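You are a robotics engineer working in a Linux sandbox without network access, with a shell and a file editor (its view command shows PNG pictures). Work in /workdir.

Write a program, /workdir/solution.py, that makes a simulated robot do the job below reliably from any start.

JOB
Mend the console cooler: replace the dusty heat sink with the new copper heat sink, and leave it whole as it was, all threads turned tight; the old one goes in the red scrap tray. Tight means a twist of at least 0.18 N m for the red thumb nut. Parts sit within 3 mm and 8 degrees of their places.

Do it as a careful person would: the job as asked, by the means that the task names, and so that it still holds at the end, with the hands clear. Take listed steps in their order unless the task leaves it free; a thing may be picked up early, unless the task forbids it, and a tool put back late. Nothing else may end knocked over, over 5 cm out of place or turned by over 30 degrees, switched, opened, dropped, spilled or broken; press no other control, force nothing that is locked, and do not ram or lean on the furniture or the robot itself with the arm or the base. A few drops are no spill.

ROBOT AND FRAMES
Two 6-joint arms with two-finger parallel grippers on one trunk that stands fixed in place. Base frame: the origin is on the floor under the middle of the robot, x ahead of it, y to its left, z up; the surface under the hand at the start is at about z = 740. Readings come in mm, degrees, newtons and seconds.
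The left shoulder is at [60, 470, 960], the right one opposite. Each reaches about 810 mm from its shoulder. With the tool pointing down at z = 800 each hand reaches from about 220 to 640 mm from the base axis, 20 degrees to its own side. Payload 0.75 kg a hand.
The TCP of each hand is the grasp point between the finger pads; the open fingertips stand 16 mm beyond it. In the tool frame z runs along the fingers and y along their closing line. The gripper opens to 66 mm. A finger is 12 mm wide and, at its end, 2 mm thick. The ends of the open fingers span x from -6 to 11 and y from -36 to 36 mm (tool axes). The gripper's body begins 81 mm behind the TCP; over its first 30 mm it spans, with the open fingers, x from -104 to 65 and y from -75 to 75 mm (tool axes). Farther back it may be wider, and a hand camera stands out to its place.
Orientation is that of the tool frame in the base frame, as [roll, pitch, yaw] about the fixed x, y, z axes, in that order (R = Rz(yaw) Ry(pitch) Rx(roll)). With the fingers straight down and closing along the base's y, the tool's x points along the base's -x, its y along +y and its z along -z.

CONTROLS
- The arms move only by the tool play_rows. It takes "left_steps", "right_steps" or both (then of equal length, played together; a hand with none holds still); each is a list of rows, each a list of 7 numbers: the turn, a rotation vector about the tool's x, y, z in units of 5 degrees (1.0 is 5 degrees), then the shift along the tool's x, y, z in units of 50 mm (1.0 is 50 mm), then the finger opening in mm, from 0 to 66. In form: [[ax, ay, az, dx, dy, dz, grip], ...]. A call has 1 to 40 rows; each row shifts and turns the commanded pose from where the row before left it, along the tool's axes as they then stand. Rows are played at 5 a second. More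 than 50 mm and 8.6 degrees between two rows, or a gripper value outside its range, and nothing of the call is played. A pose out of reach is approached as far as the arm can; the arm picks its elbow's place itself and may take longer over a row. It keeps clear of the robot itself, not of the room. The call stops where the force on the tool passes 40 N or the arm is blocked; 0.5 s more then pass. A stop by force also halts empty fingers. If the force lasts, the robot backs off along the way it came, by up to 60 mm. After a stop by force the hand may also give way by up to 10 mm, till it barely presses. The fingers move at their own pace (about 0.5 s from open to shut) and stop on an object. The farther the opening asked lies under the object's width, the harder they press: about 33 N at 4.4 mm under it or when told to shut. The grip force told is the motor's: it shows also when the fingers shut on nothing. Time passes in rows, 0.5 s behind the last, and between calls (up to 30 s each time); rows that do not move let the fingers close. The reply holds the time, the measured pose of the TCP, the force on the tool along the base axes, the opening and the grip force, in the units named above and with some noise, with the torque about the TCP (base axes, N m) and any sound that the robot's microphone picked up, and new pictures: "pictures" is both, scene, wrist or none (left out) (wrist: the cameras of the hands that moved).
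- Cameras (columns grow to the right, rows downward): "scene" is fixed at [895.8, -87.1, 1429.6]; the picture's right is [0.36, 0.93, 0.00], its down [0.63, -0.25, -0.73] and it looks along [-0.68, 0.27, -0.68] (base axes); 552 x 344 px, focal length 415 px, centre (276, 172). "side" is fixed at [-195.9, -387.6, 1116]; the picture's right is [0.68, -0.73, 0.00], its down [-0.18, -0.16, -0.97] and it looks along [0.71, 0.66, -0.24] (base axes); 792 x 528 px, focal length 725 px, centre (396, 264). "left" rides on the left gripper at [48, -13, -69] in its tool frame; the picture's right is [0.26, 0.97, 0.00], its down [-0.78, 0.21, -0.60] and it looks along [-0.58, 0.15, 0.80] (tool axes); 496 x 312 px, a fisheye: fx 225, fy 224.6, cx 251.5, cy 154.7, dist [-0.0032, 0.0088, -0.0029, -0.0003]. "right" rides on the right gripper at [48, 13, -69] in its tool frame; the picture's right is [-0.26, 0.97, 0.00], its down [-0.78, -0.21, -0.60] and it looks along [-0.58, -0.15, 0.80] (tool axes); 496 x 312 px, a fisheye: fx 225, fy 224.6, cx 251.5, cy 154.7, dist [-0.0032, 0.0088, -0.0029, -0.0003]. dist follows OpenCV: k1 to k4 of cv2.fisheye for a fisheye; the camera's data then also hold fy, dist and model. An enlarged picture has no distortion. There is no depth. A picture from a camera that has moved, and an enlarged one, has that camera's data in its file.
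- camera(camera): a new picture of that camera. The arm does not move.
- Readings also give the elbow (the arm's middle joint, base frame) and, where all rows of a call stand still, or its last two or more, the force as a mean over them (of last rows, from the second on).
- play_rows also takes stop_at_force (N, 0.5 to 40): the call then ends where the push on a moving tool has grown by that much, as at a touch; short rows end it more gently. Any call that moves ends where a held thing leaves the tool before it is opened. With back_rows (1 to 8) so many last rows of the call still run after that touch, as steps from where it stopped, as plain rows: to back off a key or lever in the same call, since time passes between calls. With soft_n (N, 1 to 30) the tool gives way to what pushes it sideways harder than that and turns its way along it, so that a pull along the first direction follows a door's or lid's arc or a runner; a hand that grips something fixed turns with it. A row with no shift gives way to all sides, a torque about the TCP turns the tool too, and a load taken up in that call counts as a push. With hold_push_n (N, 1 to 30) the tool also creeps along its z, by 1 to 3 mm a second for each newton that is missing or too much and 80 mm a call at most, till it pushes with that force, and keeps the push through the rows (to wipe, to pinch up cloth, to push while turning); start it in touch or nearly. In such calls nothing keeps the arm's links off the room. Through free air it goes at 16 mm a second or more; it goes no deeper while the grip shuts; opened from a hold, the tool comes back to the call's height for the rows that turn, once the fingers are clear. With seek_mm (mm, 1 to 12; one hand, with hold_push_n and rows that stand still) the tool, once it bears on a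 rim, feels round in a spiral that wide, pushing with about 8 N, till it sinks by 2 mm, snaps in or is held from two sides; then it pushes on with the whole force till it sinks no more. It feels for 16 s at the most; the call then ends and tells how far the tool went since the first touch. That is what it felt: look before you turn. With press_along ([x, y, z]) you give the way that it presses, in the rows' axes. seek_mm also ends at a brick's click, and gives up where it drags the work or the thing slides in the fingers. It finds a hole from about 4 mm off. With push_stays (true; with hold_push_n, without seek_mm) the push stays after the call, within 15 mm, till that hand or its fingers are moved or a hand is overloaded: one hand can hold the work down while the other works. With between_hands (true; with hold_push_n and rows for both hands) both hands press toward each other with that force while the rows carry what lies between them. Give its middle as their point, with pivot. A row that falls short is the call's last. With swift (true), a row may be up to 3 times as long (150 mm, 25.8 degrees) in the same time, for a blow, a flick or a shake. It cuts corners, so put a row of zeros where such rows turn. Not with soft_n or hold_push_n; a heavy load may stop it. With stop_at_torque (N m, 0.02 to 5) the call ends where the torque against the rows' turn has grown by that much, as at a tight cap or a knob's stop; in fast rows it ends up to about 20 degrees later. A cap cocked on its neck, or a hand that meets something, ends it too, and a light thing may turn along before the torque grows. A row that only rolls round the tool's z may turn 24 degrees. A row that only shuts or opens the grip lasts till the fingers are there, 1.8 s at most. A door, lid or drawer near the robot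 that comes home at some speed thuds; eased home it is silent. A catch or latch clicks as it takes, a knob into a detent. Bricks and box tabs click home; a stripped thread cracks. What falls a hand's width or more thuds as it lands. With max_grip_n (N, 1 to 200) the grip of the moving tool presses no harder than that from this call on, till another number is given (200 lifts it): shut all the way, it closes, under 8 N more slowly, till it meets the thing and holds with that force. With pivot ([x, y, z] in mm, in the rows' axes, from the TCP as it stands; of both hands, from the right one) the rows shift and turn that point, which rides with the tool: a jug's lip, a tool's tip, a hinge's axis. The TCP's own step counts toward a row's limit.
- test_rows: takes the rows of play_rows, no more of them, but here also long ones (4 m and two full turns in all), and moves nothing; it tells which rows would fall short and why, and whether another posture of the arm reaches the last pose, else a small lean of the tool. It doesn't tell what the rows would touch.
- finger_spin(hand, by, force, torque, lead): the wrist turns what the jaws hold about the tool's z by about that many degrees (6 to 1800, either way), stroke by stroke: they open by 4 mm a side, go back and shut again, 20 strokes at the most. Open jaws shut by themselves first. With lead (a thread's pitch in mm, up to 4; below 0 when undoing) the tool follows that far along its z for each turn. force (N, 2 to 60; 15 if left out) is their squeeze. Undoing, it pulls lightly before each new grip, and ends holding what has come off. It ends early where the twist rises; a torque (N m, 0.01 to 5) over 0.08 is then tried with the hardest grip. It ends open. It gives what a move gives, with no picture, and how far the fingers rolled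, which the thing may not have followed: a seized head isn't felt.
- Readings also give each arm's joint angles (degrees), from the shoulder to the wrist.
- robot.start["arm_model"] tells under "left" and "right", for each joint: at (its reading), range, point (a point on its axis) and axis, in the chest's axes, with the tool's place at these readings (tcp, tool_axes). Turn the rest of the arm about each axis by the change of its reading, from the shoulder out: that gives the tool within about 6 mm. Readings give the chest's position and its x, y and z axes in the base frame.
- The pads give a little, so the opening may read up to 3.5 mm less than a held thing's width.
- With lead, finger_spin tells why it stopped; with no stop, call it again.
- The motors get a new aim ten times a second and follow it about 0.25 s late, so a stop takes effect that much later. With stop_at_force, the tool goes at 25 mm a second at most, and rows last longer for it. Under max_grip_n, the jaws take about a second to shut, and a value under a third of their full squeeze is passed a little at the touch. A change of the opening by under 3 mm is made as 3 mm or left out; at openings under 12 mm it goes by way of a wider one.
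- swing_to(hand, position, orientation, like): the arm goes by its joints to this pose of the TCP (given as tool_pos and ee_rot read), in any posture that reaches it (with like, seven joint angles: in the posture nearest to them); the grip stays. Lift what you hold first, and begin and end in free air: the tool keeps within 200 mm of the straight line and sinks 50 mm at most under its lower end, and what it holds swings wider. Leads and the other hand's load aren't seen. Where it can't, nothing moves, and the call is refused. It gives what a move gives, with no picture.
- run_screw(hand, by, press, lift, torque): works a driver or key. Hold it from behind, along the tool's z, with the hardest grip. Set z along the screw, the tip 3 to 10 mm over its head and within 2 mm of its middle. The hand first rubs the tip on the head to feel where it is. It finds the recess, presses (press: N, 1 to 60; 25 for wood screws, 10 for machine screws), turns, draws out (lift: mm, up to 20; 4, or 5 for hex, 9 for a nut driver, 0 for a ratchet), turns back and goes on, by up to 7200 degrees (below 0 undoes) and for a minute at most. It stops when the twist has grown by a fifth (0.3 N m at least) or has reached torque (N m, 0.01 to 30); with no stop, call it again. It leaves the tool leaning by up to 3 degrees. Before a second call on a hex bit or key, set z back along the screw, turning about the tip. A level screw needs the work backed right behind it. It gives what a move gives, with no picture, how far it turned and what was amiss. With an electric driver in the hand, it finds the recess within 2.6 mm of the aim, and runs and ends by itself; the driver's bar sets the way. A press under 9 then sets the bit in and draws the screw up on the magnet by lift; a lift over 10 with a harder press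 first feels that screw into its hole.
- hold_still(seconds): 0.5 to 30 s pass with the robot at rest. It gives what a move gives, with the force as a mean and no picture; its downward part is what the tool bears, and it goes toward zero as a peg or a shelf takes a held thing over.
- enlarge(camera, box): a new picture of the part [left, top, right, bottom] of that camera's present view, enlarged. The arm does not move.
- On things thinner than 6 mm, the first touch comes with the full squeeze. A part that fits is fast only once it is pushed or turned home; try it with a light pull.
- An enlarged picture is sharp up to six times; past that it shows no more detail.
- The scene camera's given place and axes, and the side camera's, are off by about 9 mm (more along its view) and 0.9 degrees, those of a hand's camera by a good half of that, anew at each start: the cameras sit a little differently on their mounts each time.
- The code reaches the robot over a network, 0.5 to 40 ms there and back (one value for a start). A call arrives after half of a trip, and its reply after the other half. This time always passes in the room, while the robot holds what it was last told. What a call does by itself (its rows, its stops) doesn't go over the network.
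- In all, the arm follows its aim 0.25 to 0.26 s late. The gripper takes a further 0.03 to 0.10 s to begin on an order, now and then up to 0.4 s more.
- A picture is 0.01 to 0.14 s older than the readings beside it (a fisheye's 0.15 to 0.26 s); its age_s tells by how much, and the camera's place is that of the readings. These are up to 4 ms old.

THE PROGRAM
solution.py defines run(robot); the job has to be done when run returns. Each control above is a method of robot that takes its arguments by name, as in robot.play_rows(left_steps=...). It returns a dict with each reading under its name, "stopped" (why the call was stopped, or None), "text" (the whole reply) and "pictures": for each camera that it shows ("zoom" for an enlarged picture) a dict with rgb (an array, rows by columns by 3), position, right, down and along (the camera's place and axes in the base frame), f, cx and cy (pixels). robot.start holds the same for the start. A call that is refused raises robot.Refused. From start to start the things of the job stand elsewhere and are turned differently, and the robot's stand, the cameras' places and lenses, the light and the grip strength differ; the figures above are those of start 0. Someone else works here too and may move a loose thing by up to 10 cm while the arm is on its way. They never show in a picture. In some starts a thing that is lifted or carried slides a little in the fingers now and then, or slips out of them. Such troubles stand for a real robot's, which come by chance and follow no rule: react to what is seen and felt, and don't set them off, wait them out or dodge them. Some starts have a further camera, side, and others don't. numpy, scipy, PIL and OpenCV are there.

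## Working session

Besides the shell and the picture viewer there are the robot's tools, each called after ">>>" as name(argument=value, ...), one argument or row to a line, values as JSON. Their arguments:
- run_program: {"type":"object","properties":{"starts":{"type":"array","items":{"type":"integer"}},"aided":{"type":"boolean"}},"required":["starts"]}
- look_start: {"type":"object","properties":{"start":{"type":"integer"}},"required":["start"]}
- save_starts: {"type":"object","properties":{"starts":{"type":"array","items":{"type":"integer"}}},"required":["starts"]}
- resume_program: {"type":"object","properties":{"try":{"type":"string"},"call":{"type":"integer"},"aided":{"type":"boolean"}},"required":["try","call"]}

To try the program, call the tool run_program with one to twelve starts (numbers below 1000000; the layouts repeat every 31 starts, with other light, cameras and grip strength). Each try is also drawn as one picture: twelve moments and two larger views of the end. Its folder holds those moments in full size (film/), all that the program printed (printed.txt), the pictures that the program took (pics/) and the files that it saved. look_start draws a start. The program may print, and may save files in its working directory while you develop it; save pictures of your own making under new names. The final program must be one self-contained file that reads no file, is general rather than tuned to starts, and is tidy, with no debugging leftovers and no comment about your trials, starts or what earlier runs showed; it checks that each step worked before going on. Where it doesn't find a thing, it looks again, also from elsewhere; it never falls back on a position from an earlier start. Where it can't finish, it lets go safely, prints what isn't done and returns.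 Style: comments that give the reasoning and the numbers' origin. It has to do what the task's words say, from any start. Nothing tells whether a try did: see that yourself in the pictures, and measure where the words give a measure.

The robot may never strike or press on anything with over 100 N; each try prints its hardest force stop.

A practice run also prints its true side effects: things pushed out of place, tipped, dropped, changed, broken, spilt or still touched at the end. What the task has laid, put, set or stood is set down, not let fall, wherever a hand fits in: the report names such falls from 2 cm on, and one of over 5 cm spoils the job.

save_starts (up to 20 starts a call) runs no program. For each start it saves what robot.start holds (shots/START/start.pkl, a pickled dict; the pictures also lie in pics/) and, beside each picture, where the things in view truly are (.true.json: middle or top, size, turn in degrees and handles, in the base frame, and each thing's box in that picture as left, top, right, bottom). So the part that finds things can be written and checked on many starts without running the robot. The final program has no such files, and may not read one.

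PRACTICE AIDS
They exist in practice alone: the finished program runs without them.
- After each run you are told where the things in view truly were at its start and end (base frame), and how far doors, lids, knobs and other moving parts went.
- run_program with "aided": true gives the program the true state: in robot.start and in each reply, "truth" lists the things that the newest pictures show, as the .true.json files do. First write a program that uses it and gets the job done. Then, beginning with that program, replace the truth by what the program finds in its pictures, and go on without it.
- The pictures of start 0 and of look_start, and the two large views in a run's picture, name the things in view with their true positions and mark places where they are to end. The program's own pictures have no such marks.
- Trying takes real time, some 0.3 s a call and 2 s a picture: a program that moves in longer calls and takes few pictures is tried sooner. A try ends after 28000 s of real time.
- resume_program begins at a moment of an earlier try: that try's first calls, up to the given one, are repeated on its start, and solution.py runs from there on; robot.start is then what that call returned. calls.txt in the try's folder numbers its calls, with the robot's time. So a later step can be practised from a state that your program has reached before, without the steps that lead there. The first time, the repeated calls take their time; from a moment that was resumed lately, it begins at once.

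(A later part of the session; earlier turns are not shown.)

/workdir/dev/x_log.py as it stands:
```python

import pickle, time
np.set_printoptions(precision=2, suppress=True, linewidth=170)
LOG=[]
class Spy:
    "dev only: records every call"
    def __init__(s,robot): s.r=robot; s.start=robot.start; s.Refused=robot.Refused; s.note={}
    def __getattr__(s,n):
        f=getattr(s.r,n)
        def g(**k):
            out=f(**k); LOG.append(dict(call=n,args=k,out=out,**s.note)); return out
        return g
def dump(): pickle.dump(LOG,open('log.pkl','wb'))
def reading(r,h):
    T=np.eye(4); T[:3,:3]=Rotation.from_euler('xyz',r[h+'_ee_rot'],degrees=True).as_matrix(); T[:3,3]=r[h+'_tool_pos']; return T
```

View /tmp/m1.png

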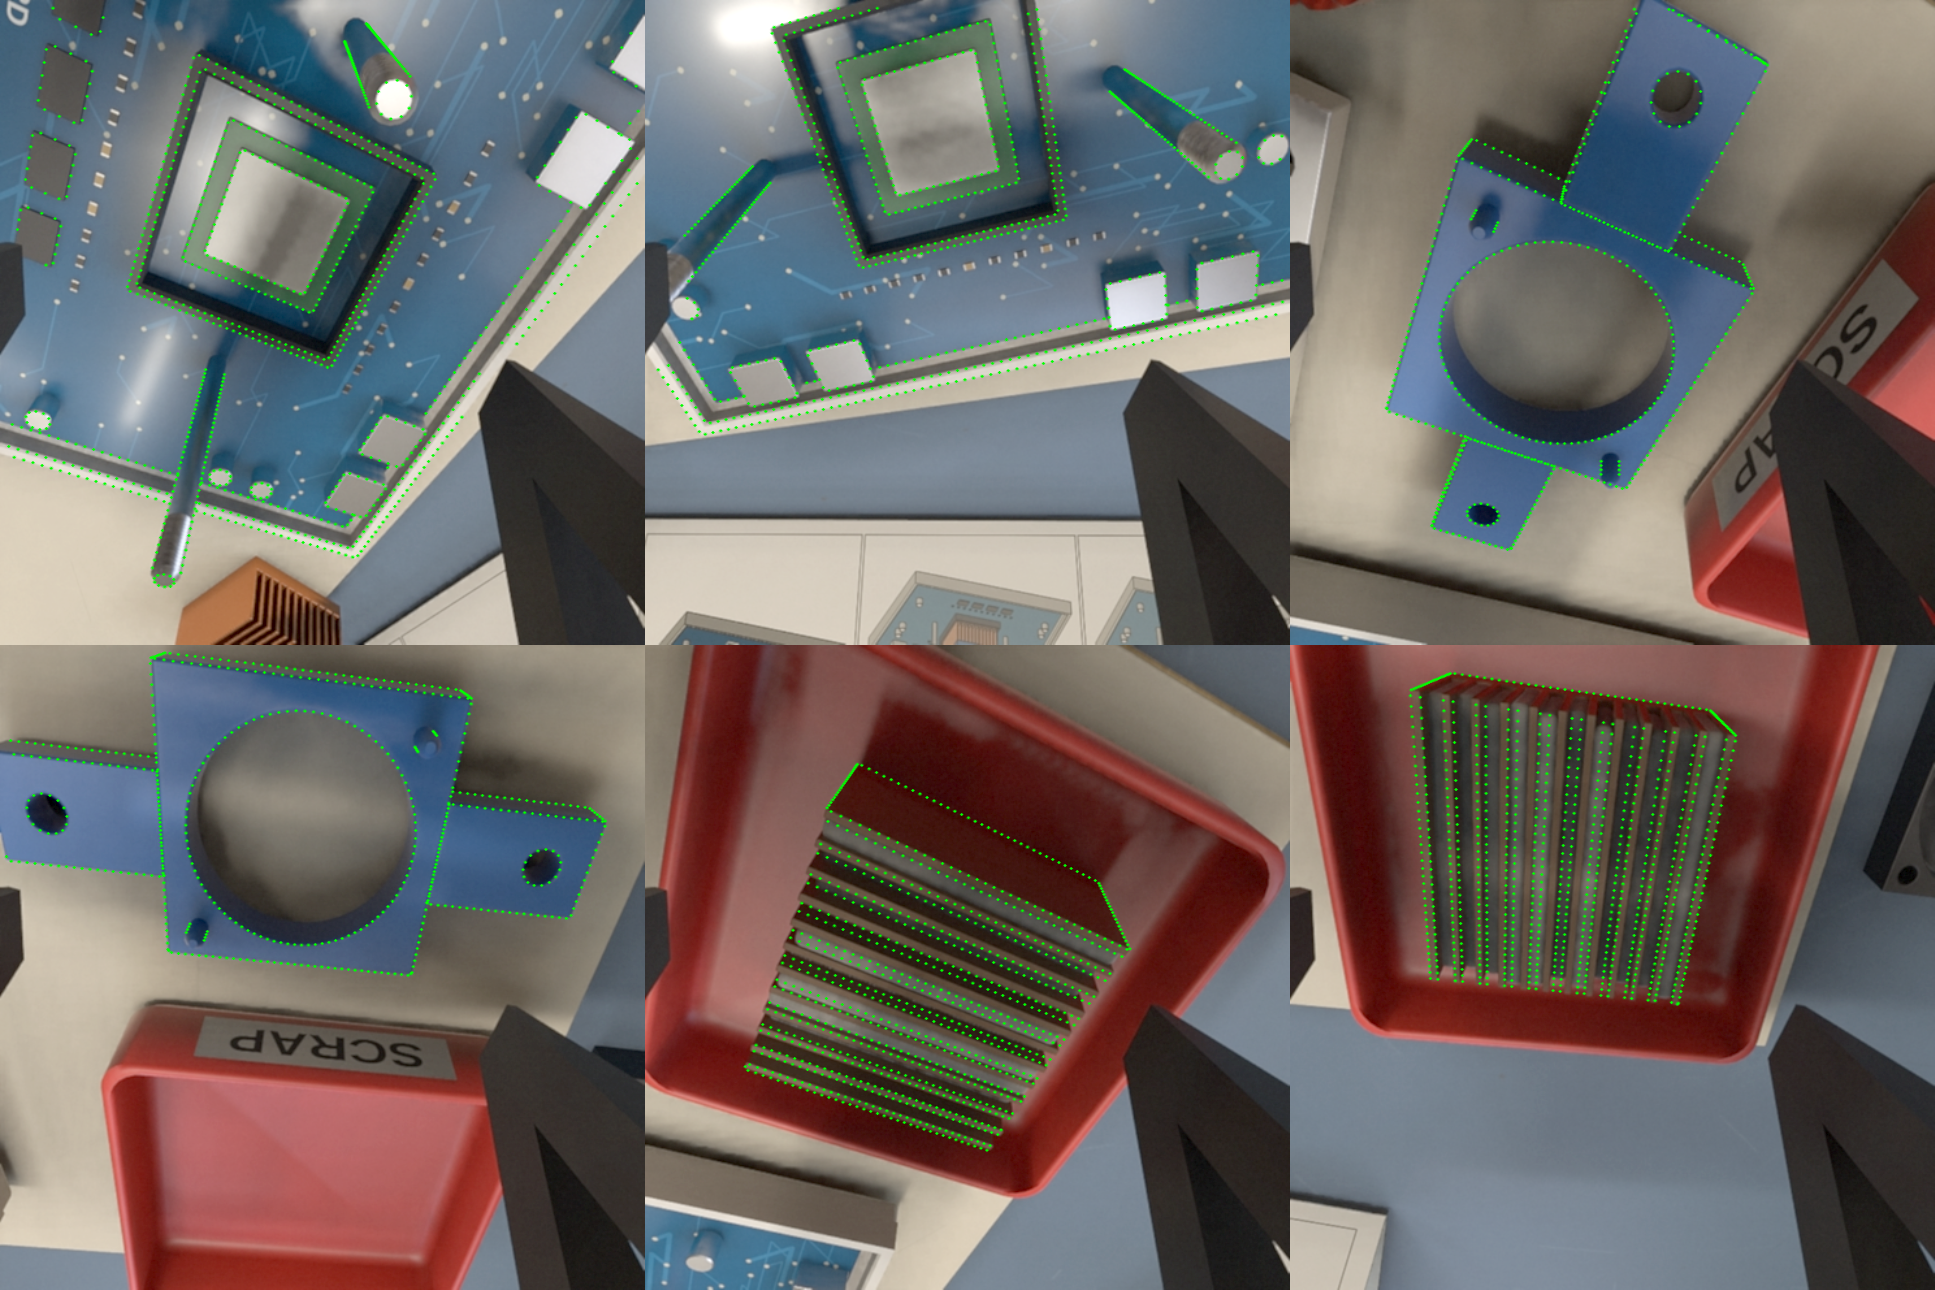

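View /tmp/m.png

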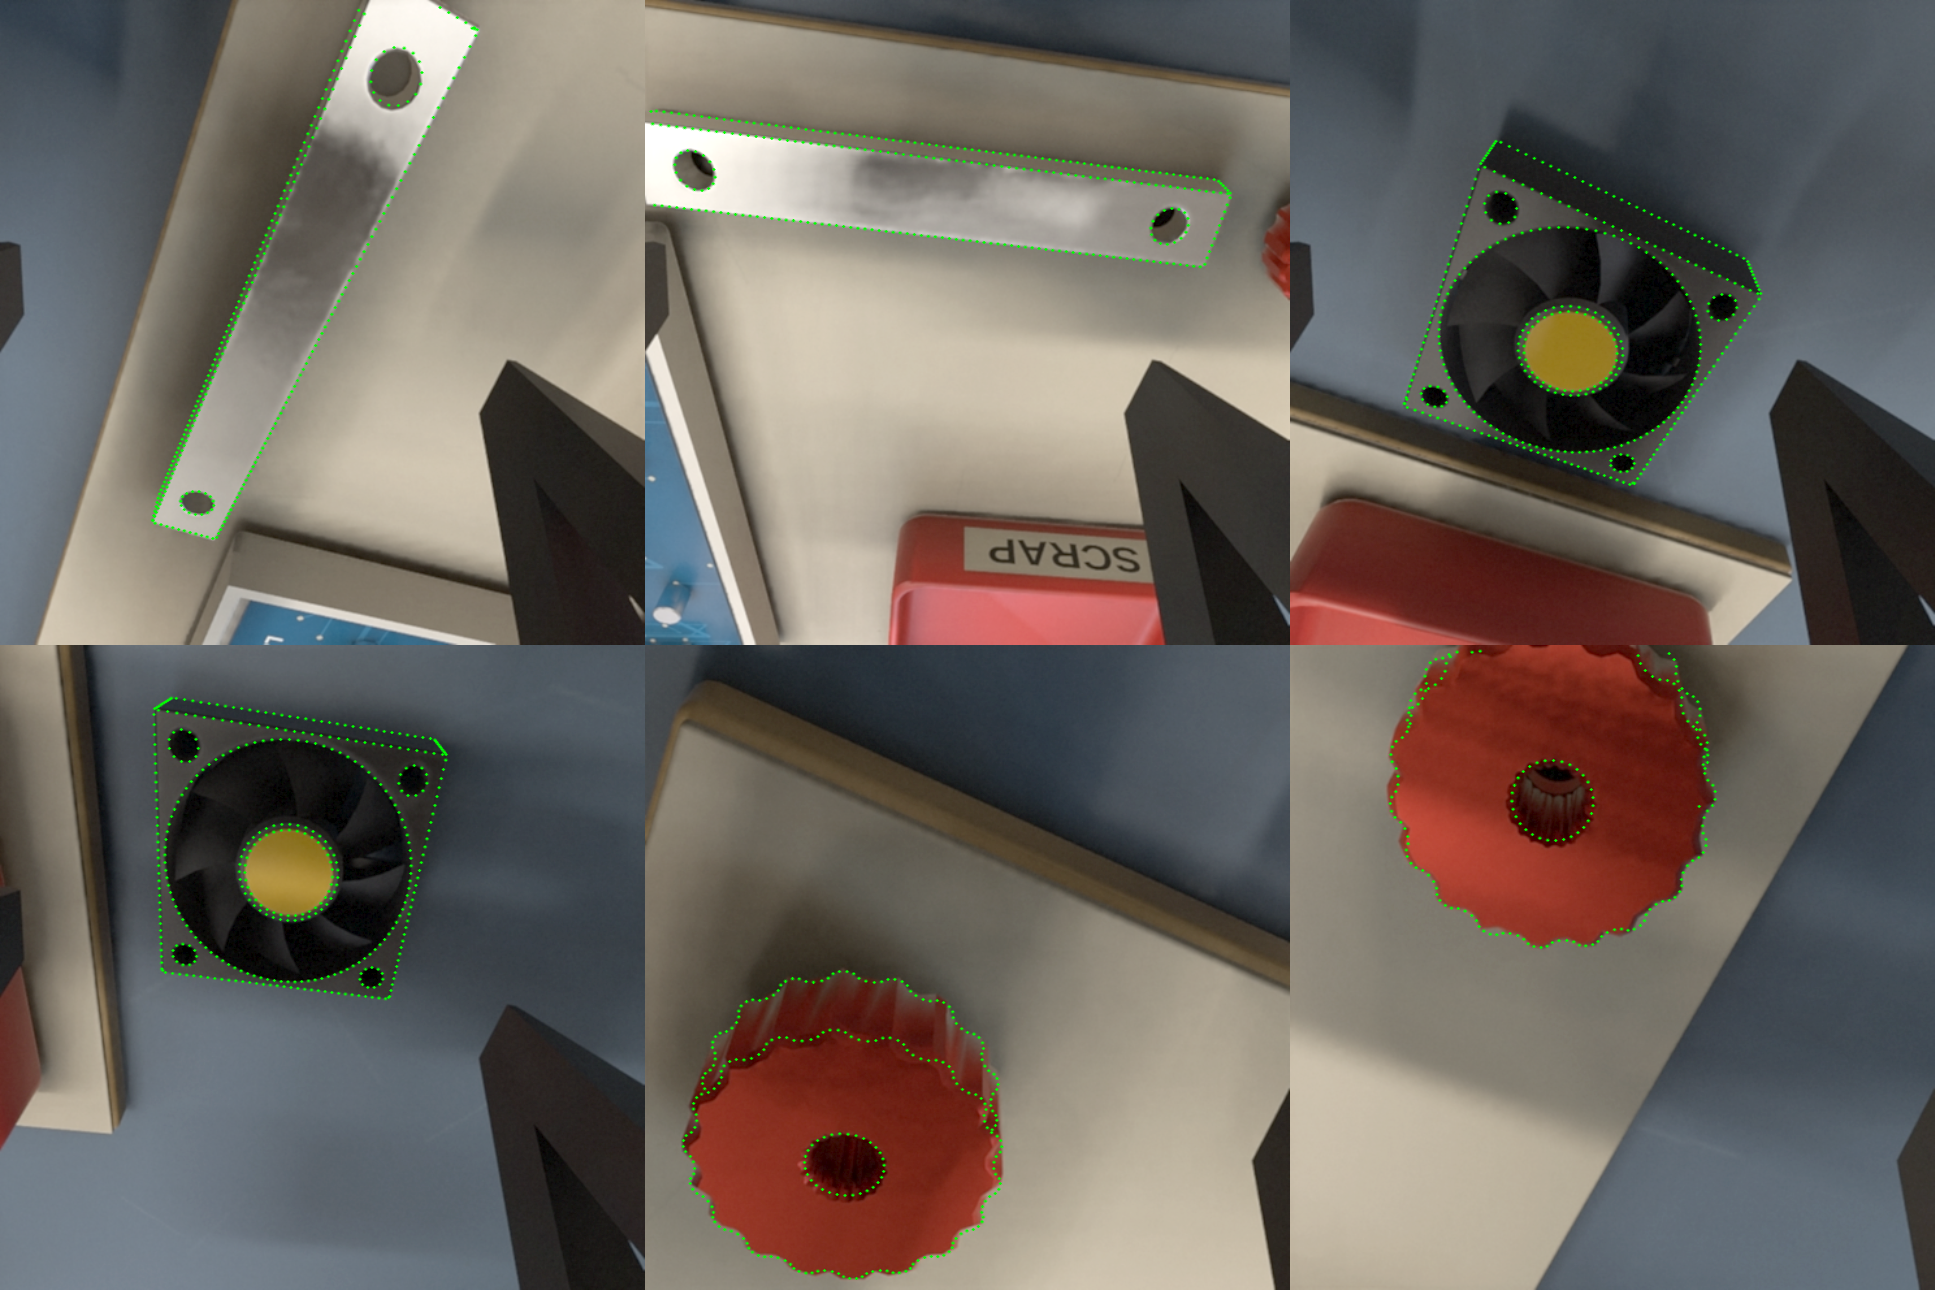

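```bash
cd /workdir; ls; ls dev runs; wc -l dev/p*_*.py dev/e*.py dev/x_log.py; cat dev/mk.sh
```

```text
__pycache__
dev
pics
runs
shots
solution.py
start0
tools_list.py
dev:
bundle.py
e1.py
e2.py
e3.py
e4.py
e5.py
e6.py
e7.py
e_a0.py
e_cal.py
g1.py
g10.py
g11.py
g12.py
g13.py
g14.py
g15.py
g16.py
g2.py
g3.py
g4.py
g5.py
g6.py
g7.py
g8.py
g9.py
kin.py
lib0.py
ls_log.py
mk.sh
mont.py
old_p3.py
p0_head.py
p1_pose.py
p2_shape.py
p3_models.py
p4_fit.py
p5_kin.py
p6_arm.py
plot.py
reach.py
reach2.py
show.py
truth.py
v.py
x_log.py

runs:
003_start0
004_start0
005_start0
005_start1
006_start1
006_start4
007_start0
007_start1
008_start0
009_start0
010_start0
011_start0
012_start0
013_start0
014_start0
    6 dev/p0_head.py
   64 dev/p1_pose.py
   93 dev/p2_shape.py
   54 dev/p3_models.py
  174 dev/p4_fit.py
   52 dev/p5_kin.py
  122 dev/p6_arm.py
   59 dev/e1.py
   20 dev/e2.py
   58 dev/e3.py
   14 dev/e4.py
   17 dev/e5.py
   16 dev/e6.py
   44 dev/e7.py
   27 dev/e_a0.py
   64 dev/e_cal.py
   15 dev/x_log.py
  899 total
#!/bin/bash
# mk.sh files... : concatenates the solution's pieces and the extra files
cd /workdir/dev; cat p[0-9]_*.py "$@" > ../solution.py; python3 -m py_compile ../solution.py && wc -l ../solution.py
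```

```bash
cd /workdir/dev; cat p0_head.py p1_pose.py p2_shape.py p3_models.py
```

```text
import numpy as np
import cv2
from scipy import ndimage
from scipy.spatial import ConvexHull
from scipy.spatial.transform import Rotation


# ---------------------------------------------------------------------------
# Poses: 4 x 4 matrices, millimetres and degrees
# ---------------------------------------------------------------------------

def pose(xyz=(0, 0, 0), turn=(0, 0, 0)):
    """Pose from a position and a rotation vector."""
    T = np.eye(4)
    T[:3, :3] = Rotation.from_rotvec(np.array(turn, float), degrees=True).as_matrix()
    T[:3, 3] = xyz
    return T


def shift(x=0.0, y=0.0, z=0.0):
    return pose((x, y, z))


def rot_x(angle):
    return pose(turn=(angle, 0, 0))


def rot_y(angle):
    return pose(turn=(0, angle, 0))


def rot_z(angle):
    return pose(turn=(0, 0, angle))


def inv(T):
    out = np.eye(4)
    out[:3, :3] = T[:3, :3].T
    out[:3, 3] = -T[:3, :3].T @ T[:3, 3]
    return out


def apply(T, points):
    return np.asarray(points, float) @ T[:3, :3].T + T[:3, 3]


def turn_of(T):
    return Rotation.from_matrix(T[:3, :3]).as_rotvec(degrees=True)


def six(T):
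    """Position and rotation vector in one row; pose(*np.split(row, 2)) undoes it."""
    return np.concatenate([T[:3, 3], turn_of(T)])


def yaw_of(T):
    return np.degrees(np.arctan2(T[1, 0] - T[0, 1], T[0, 0] + T[1, 1]))


def tilt_of(T):
    return np.degrees(np.arccos(np.clip(T[2, 2], -1, 1)))


def wrap(angle, period=360.0):
    return (angle + period / 2) % period - period / 2


def norm(v):
    return float(np.linalg.norm(v))


# ---------------------------------------------------------------------------
# Shapes: the edges that a camera can see, and the solids that hide them
# ---------------------------------------------------------------------------

class Shape:
    """A rigid thing: sample points on its edges, and its convex solids."""

    def __init__(self, spacing):
        self.spacing = spacing
        self.points = np.zeros((0, 3))
        self.tangents = np.zeros((0, 3))
        self.tags = []
        self.tag = ''
        self.solids = []        # (outward normals, offsets) of convex bodies
        self.corners = np.zeros((0, 3))
        self.posts = []         # upright cylinders: their outline depends on the view

    def _add(self, points, tangents):
        self.points = np.vstack([self.points, points])
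        self.tangents = np.vstack([self.tangents, tangents])
        self.tags += [self.tag] * len(points)

    def line(self, a, b):
        a, b = np.array(a, float), np.array(b, float)
        count = max(1, round(norm(b - a) / self.spacing))
        along = (np.arange(count)[:, None] + 0.5) / count
        self._add(a + along * (b - a), np.tile((b - a) / norm(b - a), (count, 1)))

    def outline(self, corners, z):
        for a, b in zip(corners, np.roll(corners, -1, axis=0)):
            self.line((*a, z), (*b, z))

    def circle(self, x, y, z, radius):
        count = max(10, round(2 * np.pi * radius / self.spacing))
        a = (np.arange(count) + 0.5) * 2 * np.pi / count
        self._add(np.c_[x + radius * np.cos(a), y + radius * np.sin(a), np.full(count, z)],
                  np.c_[-np.sin(a), np.cos(a), np.zeros(count)])

    def prism(self, corners, low, high):
        """All edges of an upright prism."""
        self.outline(corners, low)
        self.outline(corners, high)
        for corner in corners:
            self.line((*corner, low), (*corner, high))

    def solid(self, corners):
        planes = np.unique(np.round(ConvexHull(corners).equations, 5), axis=0)
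        self.solids.append((planes[:, :3], planes[:, 3]))
        self.corners = np.vstack([self.corners, corners])

    def block(self, corners, low, high):
        self.solid([(*c, z) for c in corners for z in (low, high)])

    def post(self, x, y, radius, low, high):
        self.block(ngon(x, y, radius), low, high)
        self.posts.append((x, y, radius, low, high))

    def edges_from(self, eye):
        """Edge points and tangents, with the posts' outlines as seen from eye."""
        sides = Shape(self.spacing)
        for x, y, radius, low, high in self.posts:
            dx, dy = eye[0] - x, eye[1] - y
            if np.hypot(dx, dy) > 2 * radius:
                for sign in (1, -1):
                    a = np.arctan2(dy, dx) + sign * np.arccos(radius / np.hypot(dx, dy))
                    foot = (x + radius * np.cos(a), y + radius * np.sin(a))
                    sides.line((*foot, low), (*foot, high))
        return np.vstack([self.points, sides.points]), np.vstack([self.tangents, sides.tangents])

    def hides(self, eye, points, grow):
        """Which of the points (own frame) lie behind the solids, these grown by grow."""
        hidden = np.zeros(len(points), bool)
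        for normals, offsets in self.solids:
            at_point = points @ normals.T + offsets - grow
            at_eye = normals @ eye + offsets - grow
            with np.errstate(divide='ignore', invalid='ignore'):
                crossing = at_point / (at_point - at_eye)
            enter = np.where(at_point > 0, np.where(at_eye < 0, crossing, 2), 0).max(1)
            leave = np.where((at_point <= 0) & (at_eye > 0), crossing, 1).min(1)
            hidden |= enter < leave
        return hidden


def rect(x, y, size_x, size_y):
    return np.array([(x + i * size_x / 2, y + j * size_y / 2)
                     for i, j in ((-1, -1), (1, -1), (1, 1), (-1, 1))])


def ngon(x, y, radius, count=12):
    a = np.arange(count) * 2 * np.pi / count
    return np.c_[x + radius * np.cos(a), y + radius * np.sin(a)]



# ---------------------------------------------------------------------------
# The things of the job
#
# Sizes were measured in the hand cameras' pictures. Each thing's origin lies under its
# middle, at the level of its foot. The console's lies under the cooler, with x along the
# line of the two studs and y towards the four ports.
# ---------------------------------------------------------------------------

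PCB = 15.0                  # height of the circuit board
STUD_X, STUD_TOP = 47.5, 98.0


def console_shape():
    s = Shape(3.0)
    s.outline(rect(0, -5, 200, 150), PCB)
    s.outline(rect(0, -5, 216, 166.2), 21.4)
    s.outline(rect(0, -5, 207.6, 157.8), 21.4)
    for wall in (rect(0, -86, 216, 4), rect(0, 76, 216, 4),
                 rect(106, -5, 4, 166), rect(-106, -5, 4, 166)):
        s.block(wall, 0, 21.2)
    for x in (-30, -10, 10, 30):                    # memory chips
        s.outline(rect(x, -57, 14.3, 10.3), 15.8)
    for x in (-74.85, -47.9, 47.9, 74.85):          # ports
        s.outline(rect(x, 61, 17.6, 16.2), 24.5)
        s.block(rect(x, 61, 17.6, 16.2), PCB, 24.5)
    for x, ys in ((-85.9, (25, -30, -45)), (85.9, (30, 15, -45))):      # capacitors
        for y in ys:
            s.circle(x, y, 24.5, 3.65)
            s.block(ngon(x, y, 3.65), PCB, 24.5)
    return s


def stack_shape():
    s=Shape(3.0)
    s.block(rect(0,0,60,60),15,25); s.block(rect(0,0,54,54),25,63); s.block(rect(0,0,50,50),63,78); s.block(rect(0,0,115,20),51,63); s.block(rect(0,0,118,16),78,87)
    for x in (-47.5,47.5): s.block(ngon(x,0,14),87,102); s.block(ngon(x,0,3),15,87)
    return s


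def fingers_shape(opening):
    """The two fingers in the tool's frame, with the outline that the hand's camera sees."""
    s = Shape(1.0)
    for side in (1, -1):
        def at(x, outward, z):
            return x, side * (opening / 2 + outward), z

        s.line(at(-2.1, 0, 16), at(-19.8, 4.9, -34))
        s.line(at(-2.1, 0, 16), at(7.8, 0, 16))
        s.line(at(7.8, 2.0, 16), at(13.8, 15.0, -14))
        s.solid([at(-2.1, 0, 16), at(7.8, 0, 16), at(7.8, 2.0, 16), at(-2.1, 2.0, 16),
                 at(-19.8, 4.9, -34), at(17.8, 4.9, -34), at(17.8, 23.7, -34), at(-10, 23.7, -34)])
    return s
```

```bash
cd /workdir/dev; cat p4_fit.py p5_kin.py p6_arm.py
```

```text
# ---------------------------------------------------------------------------
# Pictures, and fitting a shape's edges to them
# ---------------------------------------------------------------------------

class View:
    """One picture with its lens. Camera axes: x right, y down, z along the view."""

    def __init__(self, picture):
        self.rgb = np.asarray(picture['rgb'])[..., :3]
        self.f, self.centre = picture['f'], np.array([picture['cx'], picture['cy']]) - 0.5
        self.dist = picture.get('dist')
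        self.told = np.eye(4)
        self.told[:3, :3] = Rotation.from_matrix(
            np.c_[picture['right'], picture['down'], picture['along']]).as_matrix()
        self.told[:3, 3] = picture['position']
        self.smooth = cv2.GaussianBlur(self.rgb.astype(np.float32), (0, 0), 0.6)

    def project(self, points):
        if self.dist is None:
            return self.centre + self.f * points[..., :2] / np.maximum(points[..., 2:], 1e-3)
        side = np.maximum(np.hypot(points[..., 0], points[..., 1]), 1e-9)
        angle = np.arctan2(side, points[..., 2])
        radius = angle * (1 + sum(k * angle ** (2 * i + 2) for i, k in enumerate(self.dist)))
        return self.centre + self.f * points[..., :2] * (radius / side)[..., None]

    def rays(self, pixels):
        flat = (np.asarray(pixels, float) - self.centre) / self.f
        if self.dist is None:
            return np.concatenate([flat, np.ones_like(flat[..., :1])], -1)
        radius = np.maximum(np.linalg.norm(flat, axis=-1, keepdims=True), 1e-9)
        angle = radius / (1 + sum(k * radius ** (2 * i + 2) for i, k in enumerate(self.dist)))
        return np.concatenate([flat / radius * np.sin(angle), np.cos(angle)], -1)

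    def shows(self, points, margin=4):
        pixels = self.project(points)
        size = np.array(self.rgb.shape[1::-1])
        return (points[..., 2] > 5) & ((pixels > margin) & (pixels < size - 1 - margin)).all(-1)


def sample(image, pixels):
    pixels = pixels.astype(np.float32)
    return cv2.remap(image, pixels[..., 0], pixels[..., 1], cv2.INTER_LINEAR,
                     borderMode=cv2.BORDER_REPLICATE)


def seen_edges(view, shape, T, others):
    """The shape's edge points and tangents that the view shows, in camera axes."""
    eye = inv(T)[:3, 3]
    points, tangents = shape.edges_from(eye)
    keep = view.shows(apply(T, points)) & ~shape.hides(eye, points, -0.15)
    points = apply(T, points)
    for other, place, grow in others:
        back = inv(place)
        keep &= ~other.hides(back[:3, 3], apply(back, points), grow)
    return points[keep], tangents[keep] @ T[:3, :3].T, keep


class Crossings:
    """The picture's edges along the normals of a shape's projected edge points."""

    STEP = 0.5      # pixels between samples of a normal

    def __init__(self, view, points, tangents, frame, reach):
        pixels = view.project(points)
        along = view.project(points + 0.05 * tangents) - pixels
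        along /= np.maximum(np.linalg.norm(along, axis=1, keepdims=True), 1e-9)
        normal = along[:, ::-1] * (1, -1)
        # Pixels that each point moves along its normal per mm or degree of the frame.
        moves = [np.tile(axis, (len(points), 1)) for axis in frame[:3, :3].T]
        moves += [np.cross(np.radians(axis), points - frame[:3, 3]) for axis in frame[:3, :3].T]
        self.slope = np.stack([((view.project(points + 0.02 * m) - pixels) * normal).sum(1) / 0.02
                               for m in moves], 1)
        self.offsets = np.arange(-reach, reach + 0.1, self.STEP)
        lines = pixels[:, None] + self.offsets[None, :, None] * normal[:, None]
        profile = sum(sample(view.smooth, lines + t * along[:, None]) for t in range(-2, 3)) / 5
        change = np.linalg.norm(ndimage.gaussian_filter1d(profile, 1.3, axis=1, order=1), axis=2)
        change /= self.STEP
        left, mid, right = change[:, :-2], change[:, 1:-1], change[:, 2:]
        peak = (mid > left) & (mid >= right)
        fine = 0.5 * (left - right) / np.minimum(left - 2 * mid + right, -1e-9)
        self.where = self.offsets[1:-1] + self.STEP * np.clip(fine, -0.5, 0.5)
        # Contrast is taken relative to the brightness, so that dark parts count as well. Grain
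        # gives about 0.01 a pixel, a clear edge 0.1 and more.
        contrast = mid / (profile[:, 1:-1].mean(2) + 40)
        self.strength = np.where(peak, contrast ** 2 / (contrast ** 2 + 0.04 ** 2), 0)
        self.pixels, self.normal = pixels, normal

    def scores(self, steps, width):
        """How well the edges agree after each of the steps, blurred by width pixels."""
        table = self.strength.copy()
        for k in range(1, int(2.5 * width / self.STEP) + 1):
            faded = self.strength * np.exp(-0.5 * (k * self.STEP / width) ** 2)
            table[:, k:] = np.maximum(table[:, k:], faded[:, :-k])
            table[:, :-k] = np.maximum(table[:, :-k], faded[:, k:])
        table[:, 0] = table[:, -1] = 0
        column = np.rint((steps @ self.slope.T - self.offsets[1]) / self.STEP).astype(int)
        return table[np.arange(len(table)), np.clip(column, 0, table.shape[1] - 1)].sum(1)

    def nearest(self, step, width):
        """For each point its best edge near where the step takes it, and that edge's weight."""
        miss = self.where - (self.slope @ step)[:, None]
        weight = self.strength * np.exp(-0.5 * (miss / width) ** 2)
        rows, best = np.arange(len(miss)), weight.argmax(1)
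        return self.where[rows, best], weight[rows, best]


class Fit:
    """A fitted pose, the share of its seen edges that were found, and its spread."""

    def __init__(self, T, share=0.0, count=0, spread=None):
        self.T, self.share, self.count, self.spread = T, share, count, spread


def fit_shape(view, shape, guess, frame, sigma, others=()):
    """Pose of the shape in camera axes.

    The guess is taken to be off by sigma: three shifts along, and three turns about, the
    axes of frame. Others lists (shape, pose, grow) of what may stand in front. A random
    search on ever sharper edges finds the right neighbourhood, weighted least squares
    does the rest.
    """
    sigma = np.asarray(sigma, float)
    random = np.random.default_rng(0)
    total = np.zeros(6)

    def placed(step):
        return frame @ pose(step[:3], step[3:]) @ inv(frame) @ guess

    def look(reach):
        points, tangents, _ = seen_edges(view, shape, placed(total), others)
        if len(points) < 12:
            return None
        return Crossings(view, points, tangents, frame @ shift(*total[:3]), reach)

    def settle(edges, step, widths):
        for width in widths:
            where, weight = edges.nearest(step, width)
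            # Neighbouring points err together, so each counts as if off by 1.5 pixels.
            weighted = edges.slope.T * weight / 1.5 ** 2
            hessian = weighted @ edges.slope + np.diag(sigma ** -2)
            step = np.linalg.solve(hessian, weighted @ where - total / sigma ** 2)
        return step, hessian, weight

    edges = look(2)
    if edges is None:
        return Fit(guess)
    blur = float(np.median(np.linalg.norm(edges.slope * sigma, axis=1)))
    for share in (1.0, 0.4):
        edges = look(np.clip(3.5 * blur * share, 6, 70))
        if edges is None:
            return Fit(guess)
        scatter, steps = sigma * share, np.zeros((1, 6))
        width = max(0.35 * blur * share, 1.0)
        while True:
            steps = np.vstack([steps, steps[random.integers(len(steps), size=1500)]
                               + scatter * random.normal(size=(1500, 6))])
            score = edges.scores(steps, width) - (((total + steps) / sigma) ** 2).sum(1)
            steps = steps[np.argsort(-score)[:40]]
            if width <= 1.0:
                break
            width, scatter = max(0.65 * width, 1.0), 0.55 * scatter
        steps = np.array([settle(edges, s, (2.5, 1.8, 1.3, 1.0))[0] for s in steps[::4]])
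        total = total + steps[np.argmax(
            edges.scores(steps, 0.9) - (((total + steps) / sigma) ** 2).sum(1))]
    for _ in range(2):
        edges = look(5)
        if edges is None:
            return Fit(guess)
        step, hessian, weight = settle(edges, np.zeros(6), (1.2, 1.0, 0.9, 0.9))
        total = total + step
    return Fit(placed(total), float(weight.mean()), len(weight),
               np.sqrt(np.diag(np.linalg.inv(hessian))))



# ---------------------------------------------------------------------------
# The arms' geometry (lengths and ranges as robot.start["arm_model"] gives them)
# ---------------------------------------------------------------------------

SHOULDER = {'left': np.array([60.0, 470.0, 960.0]), 'right': np.array([60.0, -470.0, 960.0])}
UPPER_ARM, ELBOW_OFFSET, FOREARM, HAND = 300.0, 59.55, 300.0, 199.7


def forward(side, q):
    """Tool pose for azimuth, shoulder, elbow, forearm roll, wrist pitch and tool roll."""
    T = shift(*SHOULDER[side]) @ rot_z(q[0]) @ rot_y(q[1]) @ shift(ELBOW_OFFSET, 0, UPPER_ARM)
    T = T @ rot_y(q[2] - 90) @ shift(FOREARM) @ rot_x(q[3]) @ rot_y(q[4]) @ rot_x(q[5])
    return T @ shift(HAND) @ rot_y(90)


def wrist_of(side, T):
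    return T[:3, 3] - HAND * T[:3, 2] - SHOULDER[side]


def joints(side, T):
    """The joint angles, elbow up, that give the tool pose T."""
    wrist = wrist_of(side, T)
    upper, span = np.hypot(ELBOW_OFFSET, UPPER_ARM), norm(wrist)

    def angle(a, b, opposite):
        return np.degrees(np.arccos(np.clip((a * a + b * b - opposite ** 2) / (2 * a * b), -1, 1)))

    crank = np.degrees(np.arctan2(ELBOW_OFFSET, UPPER_ARM))
    azimuth = np.degrees(np.arctan2(wrist[1], wrist[0]))
    shoulder = np.degrees(np.arccos(wrist[2] / span)) - angle(span, upper, FOREARM) - crank
    elbow = 180 - angle(upper, FOREARM, span) + crank
    rest = inv(rot_z(azimuth) @ rot_y(shoulder + elbow - 90)) @ T @ rot_y(-90)
    return np.array([azimuth, shoulder, elbow,
                     *Rotation.from_matrix(rest[:3, :3]).as_euler('XYX', degrees=True)])


def jacobian(side, q):
    """Shift (mm) and turn (degrees) of the TCP, in base axes, per degree of each joint."""
    here, columns = forward(side, q), []
    for step in 0.01 * np.eye(6):
        there = forward(side, q + step)
        columns.append(np.r_[there[:3, 3] - here[:3, 3], turn_of(there @ inv(here))] / 0.01)
    return np.array(columns).T


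def between(A, B, share):
    """The pose that share of the way from A to B."""
    T = A @ pose(turn=share * turn_of(inv(A) @ B))
    T[:3, 3] = A[:3, 3] + share * (B[:3, 3] - A[:3, 3])
    return T


# ---------------------------------------------------------------------------
# One arm: moving it exactly in spite of friction and of wrong joint zeros
# ---------------------------------------------------------------------------

# Friction lets each joint trail its aim. Reading minus aim, in degrees, while the joint turns
# up (first row) and down (second row), as measured; each arm refines its own copy as it goes.
LAG = np.array([[-0.1, -0.25, -0.5, 0.0, -0.2, -0.1],
                [0.2, 1.25, 0.2, 0.3, 0.3, 0.3]])
OPEN = 66.0


class Trouble(Exception):
    """A step that did not work."""


class Arm:
    def __init__(self, robot, side):
        self.robot, self.side = robot, side
        self.zeros = np.zeros(6)            # true joint angles minus read ones
        self.lag = LAG.copy()
        self.grip = OPEN
        self.take(robot.start)
        self.aim = self.read.copy()         # the commanded pose, from which the next row starts
        self.mount = inv(self.read) @ View(robot.start['pictures'][side]).told

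    def take(self, reply):
        self.reply = reply
        self.read = shift(*reply[self.side + '_tool_pos'])
        self.read[:3, :3] = Rotation.from_euler(
            'xyz', reply[self.side + '_ee_rot'], degrees=True).as_matrix()
        self.read_q = joints(self.side, self.read)
        self.opening = reply[self.side + '_opening']

    @property
    def tool(self):
        return forward(self.side, self.read_q + self.zeros)

    @property
    def camera(self):
        return self.tool @ self.mount

    def play(self, aims, still=0, **options):
        """Plays rows through the aims. True if all of them ran."""
        rows = []
        for aim in aims:
            start, whole = self.aim, six(inv(self.aim) @ aim)
            pure_roll = norm(whole[:5]) < 1e-6
            count = int(max(norm(whole[:3]) / 49, norm(whole[3:]) / (23.9 if pure_roll else 8.5))) + 1
            for k in range(count):
                stage = between(start, aim, (k + 1) / count)
                step, self.aim = six(inv(self.aim) @ stage), stage
                rows.append([*(step[3:] / 5).tolist(), *(step[:3] / 50).tolist(), self.grip])
        rows += [[0.0] * 6 + [self.grip]] * still
        for k in range(0, len(rows), 40):
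            self.take(self.robot.play_rows(**{self.side + '_steps': rows[k:k + 40]}, **options))
            if self.reply['stopped']:       # the robot then takes its reading as the aim
                self.aim = self.read.copy()
                return False
        return True

    def move(self, *poses, step=30.0, free=True, **options):
        """Moves the true tool along straight lines through the poses, step mm a row.

        Each joint's aim leads by its lag, so that the tool itself keeps to the line. A move
        through free air tells what the lags are.
        """
        here, q = self.tool, self.read_q
        lag = q - joints(self.side, self.aim)
        aims, run = [], np.zeros(6)
        for T in poses:
            # The tool's roll goes by its joint, which cannot pass its stop.
            q0, q1 = joints(self.side, here), joints(self.side, T)
            count = int(max(norm(T[:3, 3] - here[:3, 3]) / step,
                            np.abs(q1 - q0).max() / min(7.0, step))) + 1
            for share in np.arange(1, count + 1) / count:
                stage = between(here @ rot_z(-q0[5]), T @ rot_z(-q1[5]), share)
                stage = stage @ rot_z(q0[5] + share * (q1[5] - q0[5]))
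                change = joints(self.side, stage) - self.zeros - q
                q = q + change
                run = np.where(run * change > 0, run + change, change)
                lag = np.where(np.abs(run) < 0.03, lag, np.where(run > 0, *self.lag))
                aims.append(forward(self.side, q - lag))
            here = T
        done = self.play(aims, **options)
        miss = np.where(np.abs(run) < 0.03, 0, self.read_q - q)
        if done and np.abs(miss).max() > 3:     # more than any lag: the robot has cut the aim short
            self.aim = self.read.copy()
            return False
        if done and free:
            self.lag += miss * np.where([run > 0, run < 0], 0.55, 0.25)
            self.lag = np.clip(self.lag, LAG - 1, LAG + 1)
        return done

    def roll_to(self, angle, step=23.0, **options):
        """Turns the last joint alone to that reading."""
        by = angle - joints(self.side, self.aim)[5]
        count = int(abs(by) / step) + 1
        return self.play([self.aim @ rot_z(by * (k + 1) / count) for k in range(count)], **options)

    def settle(self, T, within=0.6, tries=8):
        """Creeps up to a pose. A degree counts as a millimetre, which it is 57 mm out."""
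        for _ in range(tries):
            if norm(six(inv(T) @ self.tool)) < within or not self.move(T, step=4):
                break
        return norm(six(inv(T) @ self.tool))

    def set_grip(self, opening, **options):
        self.grip = float(opening)
        return self.play([], still=2, **options)

    def picture(self, box=None):
        """A picture of the hand's camera, enlarged to the box. Its pose is the calibrated one."""
        # A picture is up to 0.26 s older than the readings, so the arm has to be at rest.
        self.take(self.robot.hold_still(seconds=0.5))
        if box is None:
            view = View(self.robot.camera(camera=self.side)['pictures'][self.side])
        else:
            view = View(self.robot.enlarge(camera=self.side, box=list(box))['pictures']['zoom'])
        view.pose = self.camera
        return view
```

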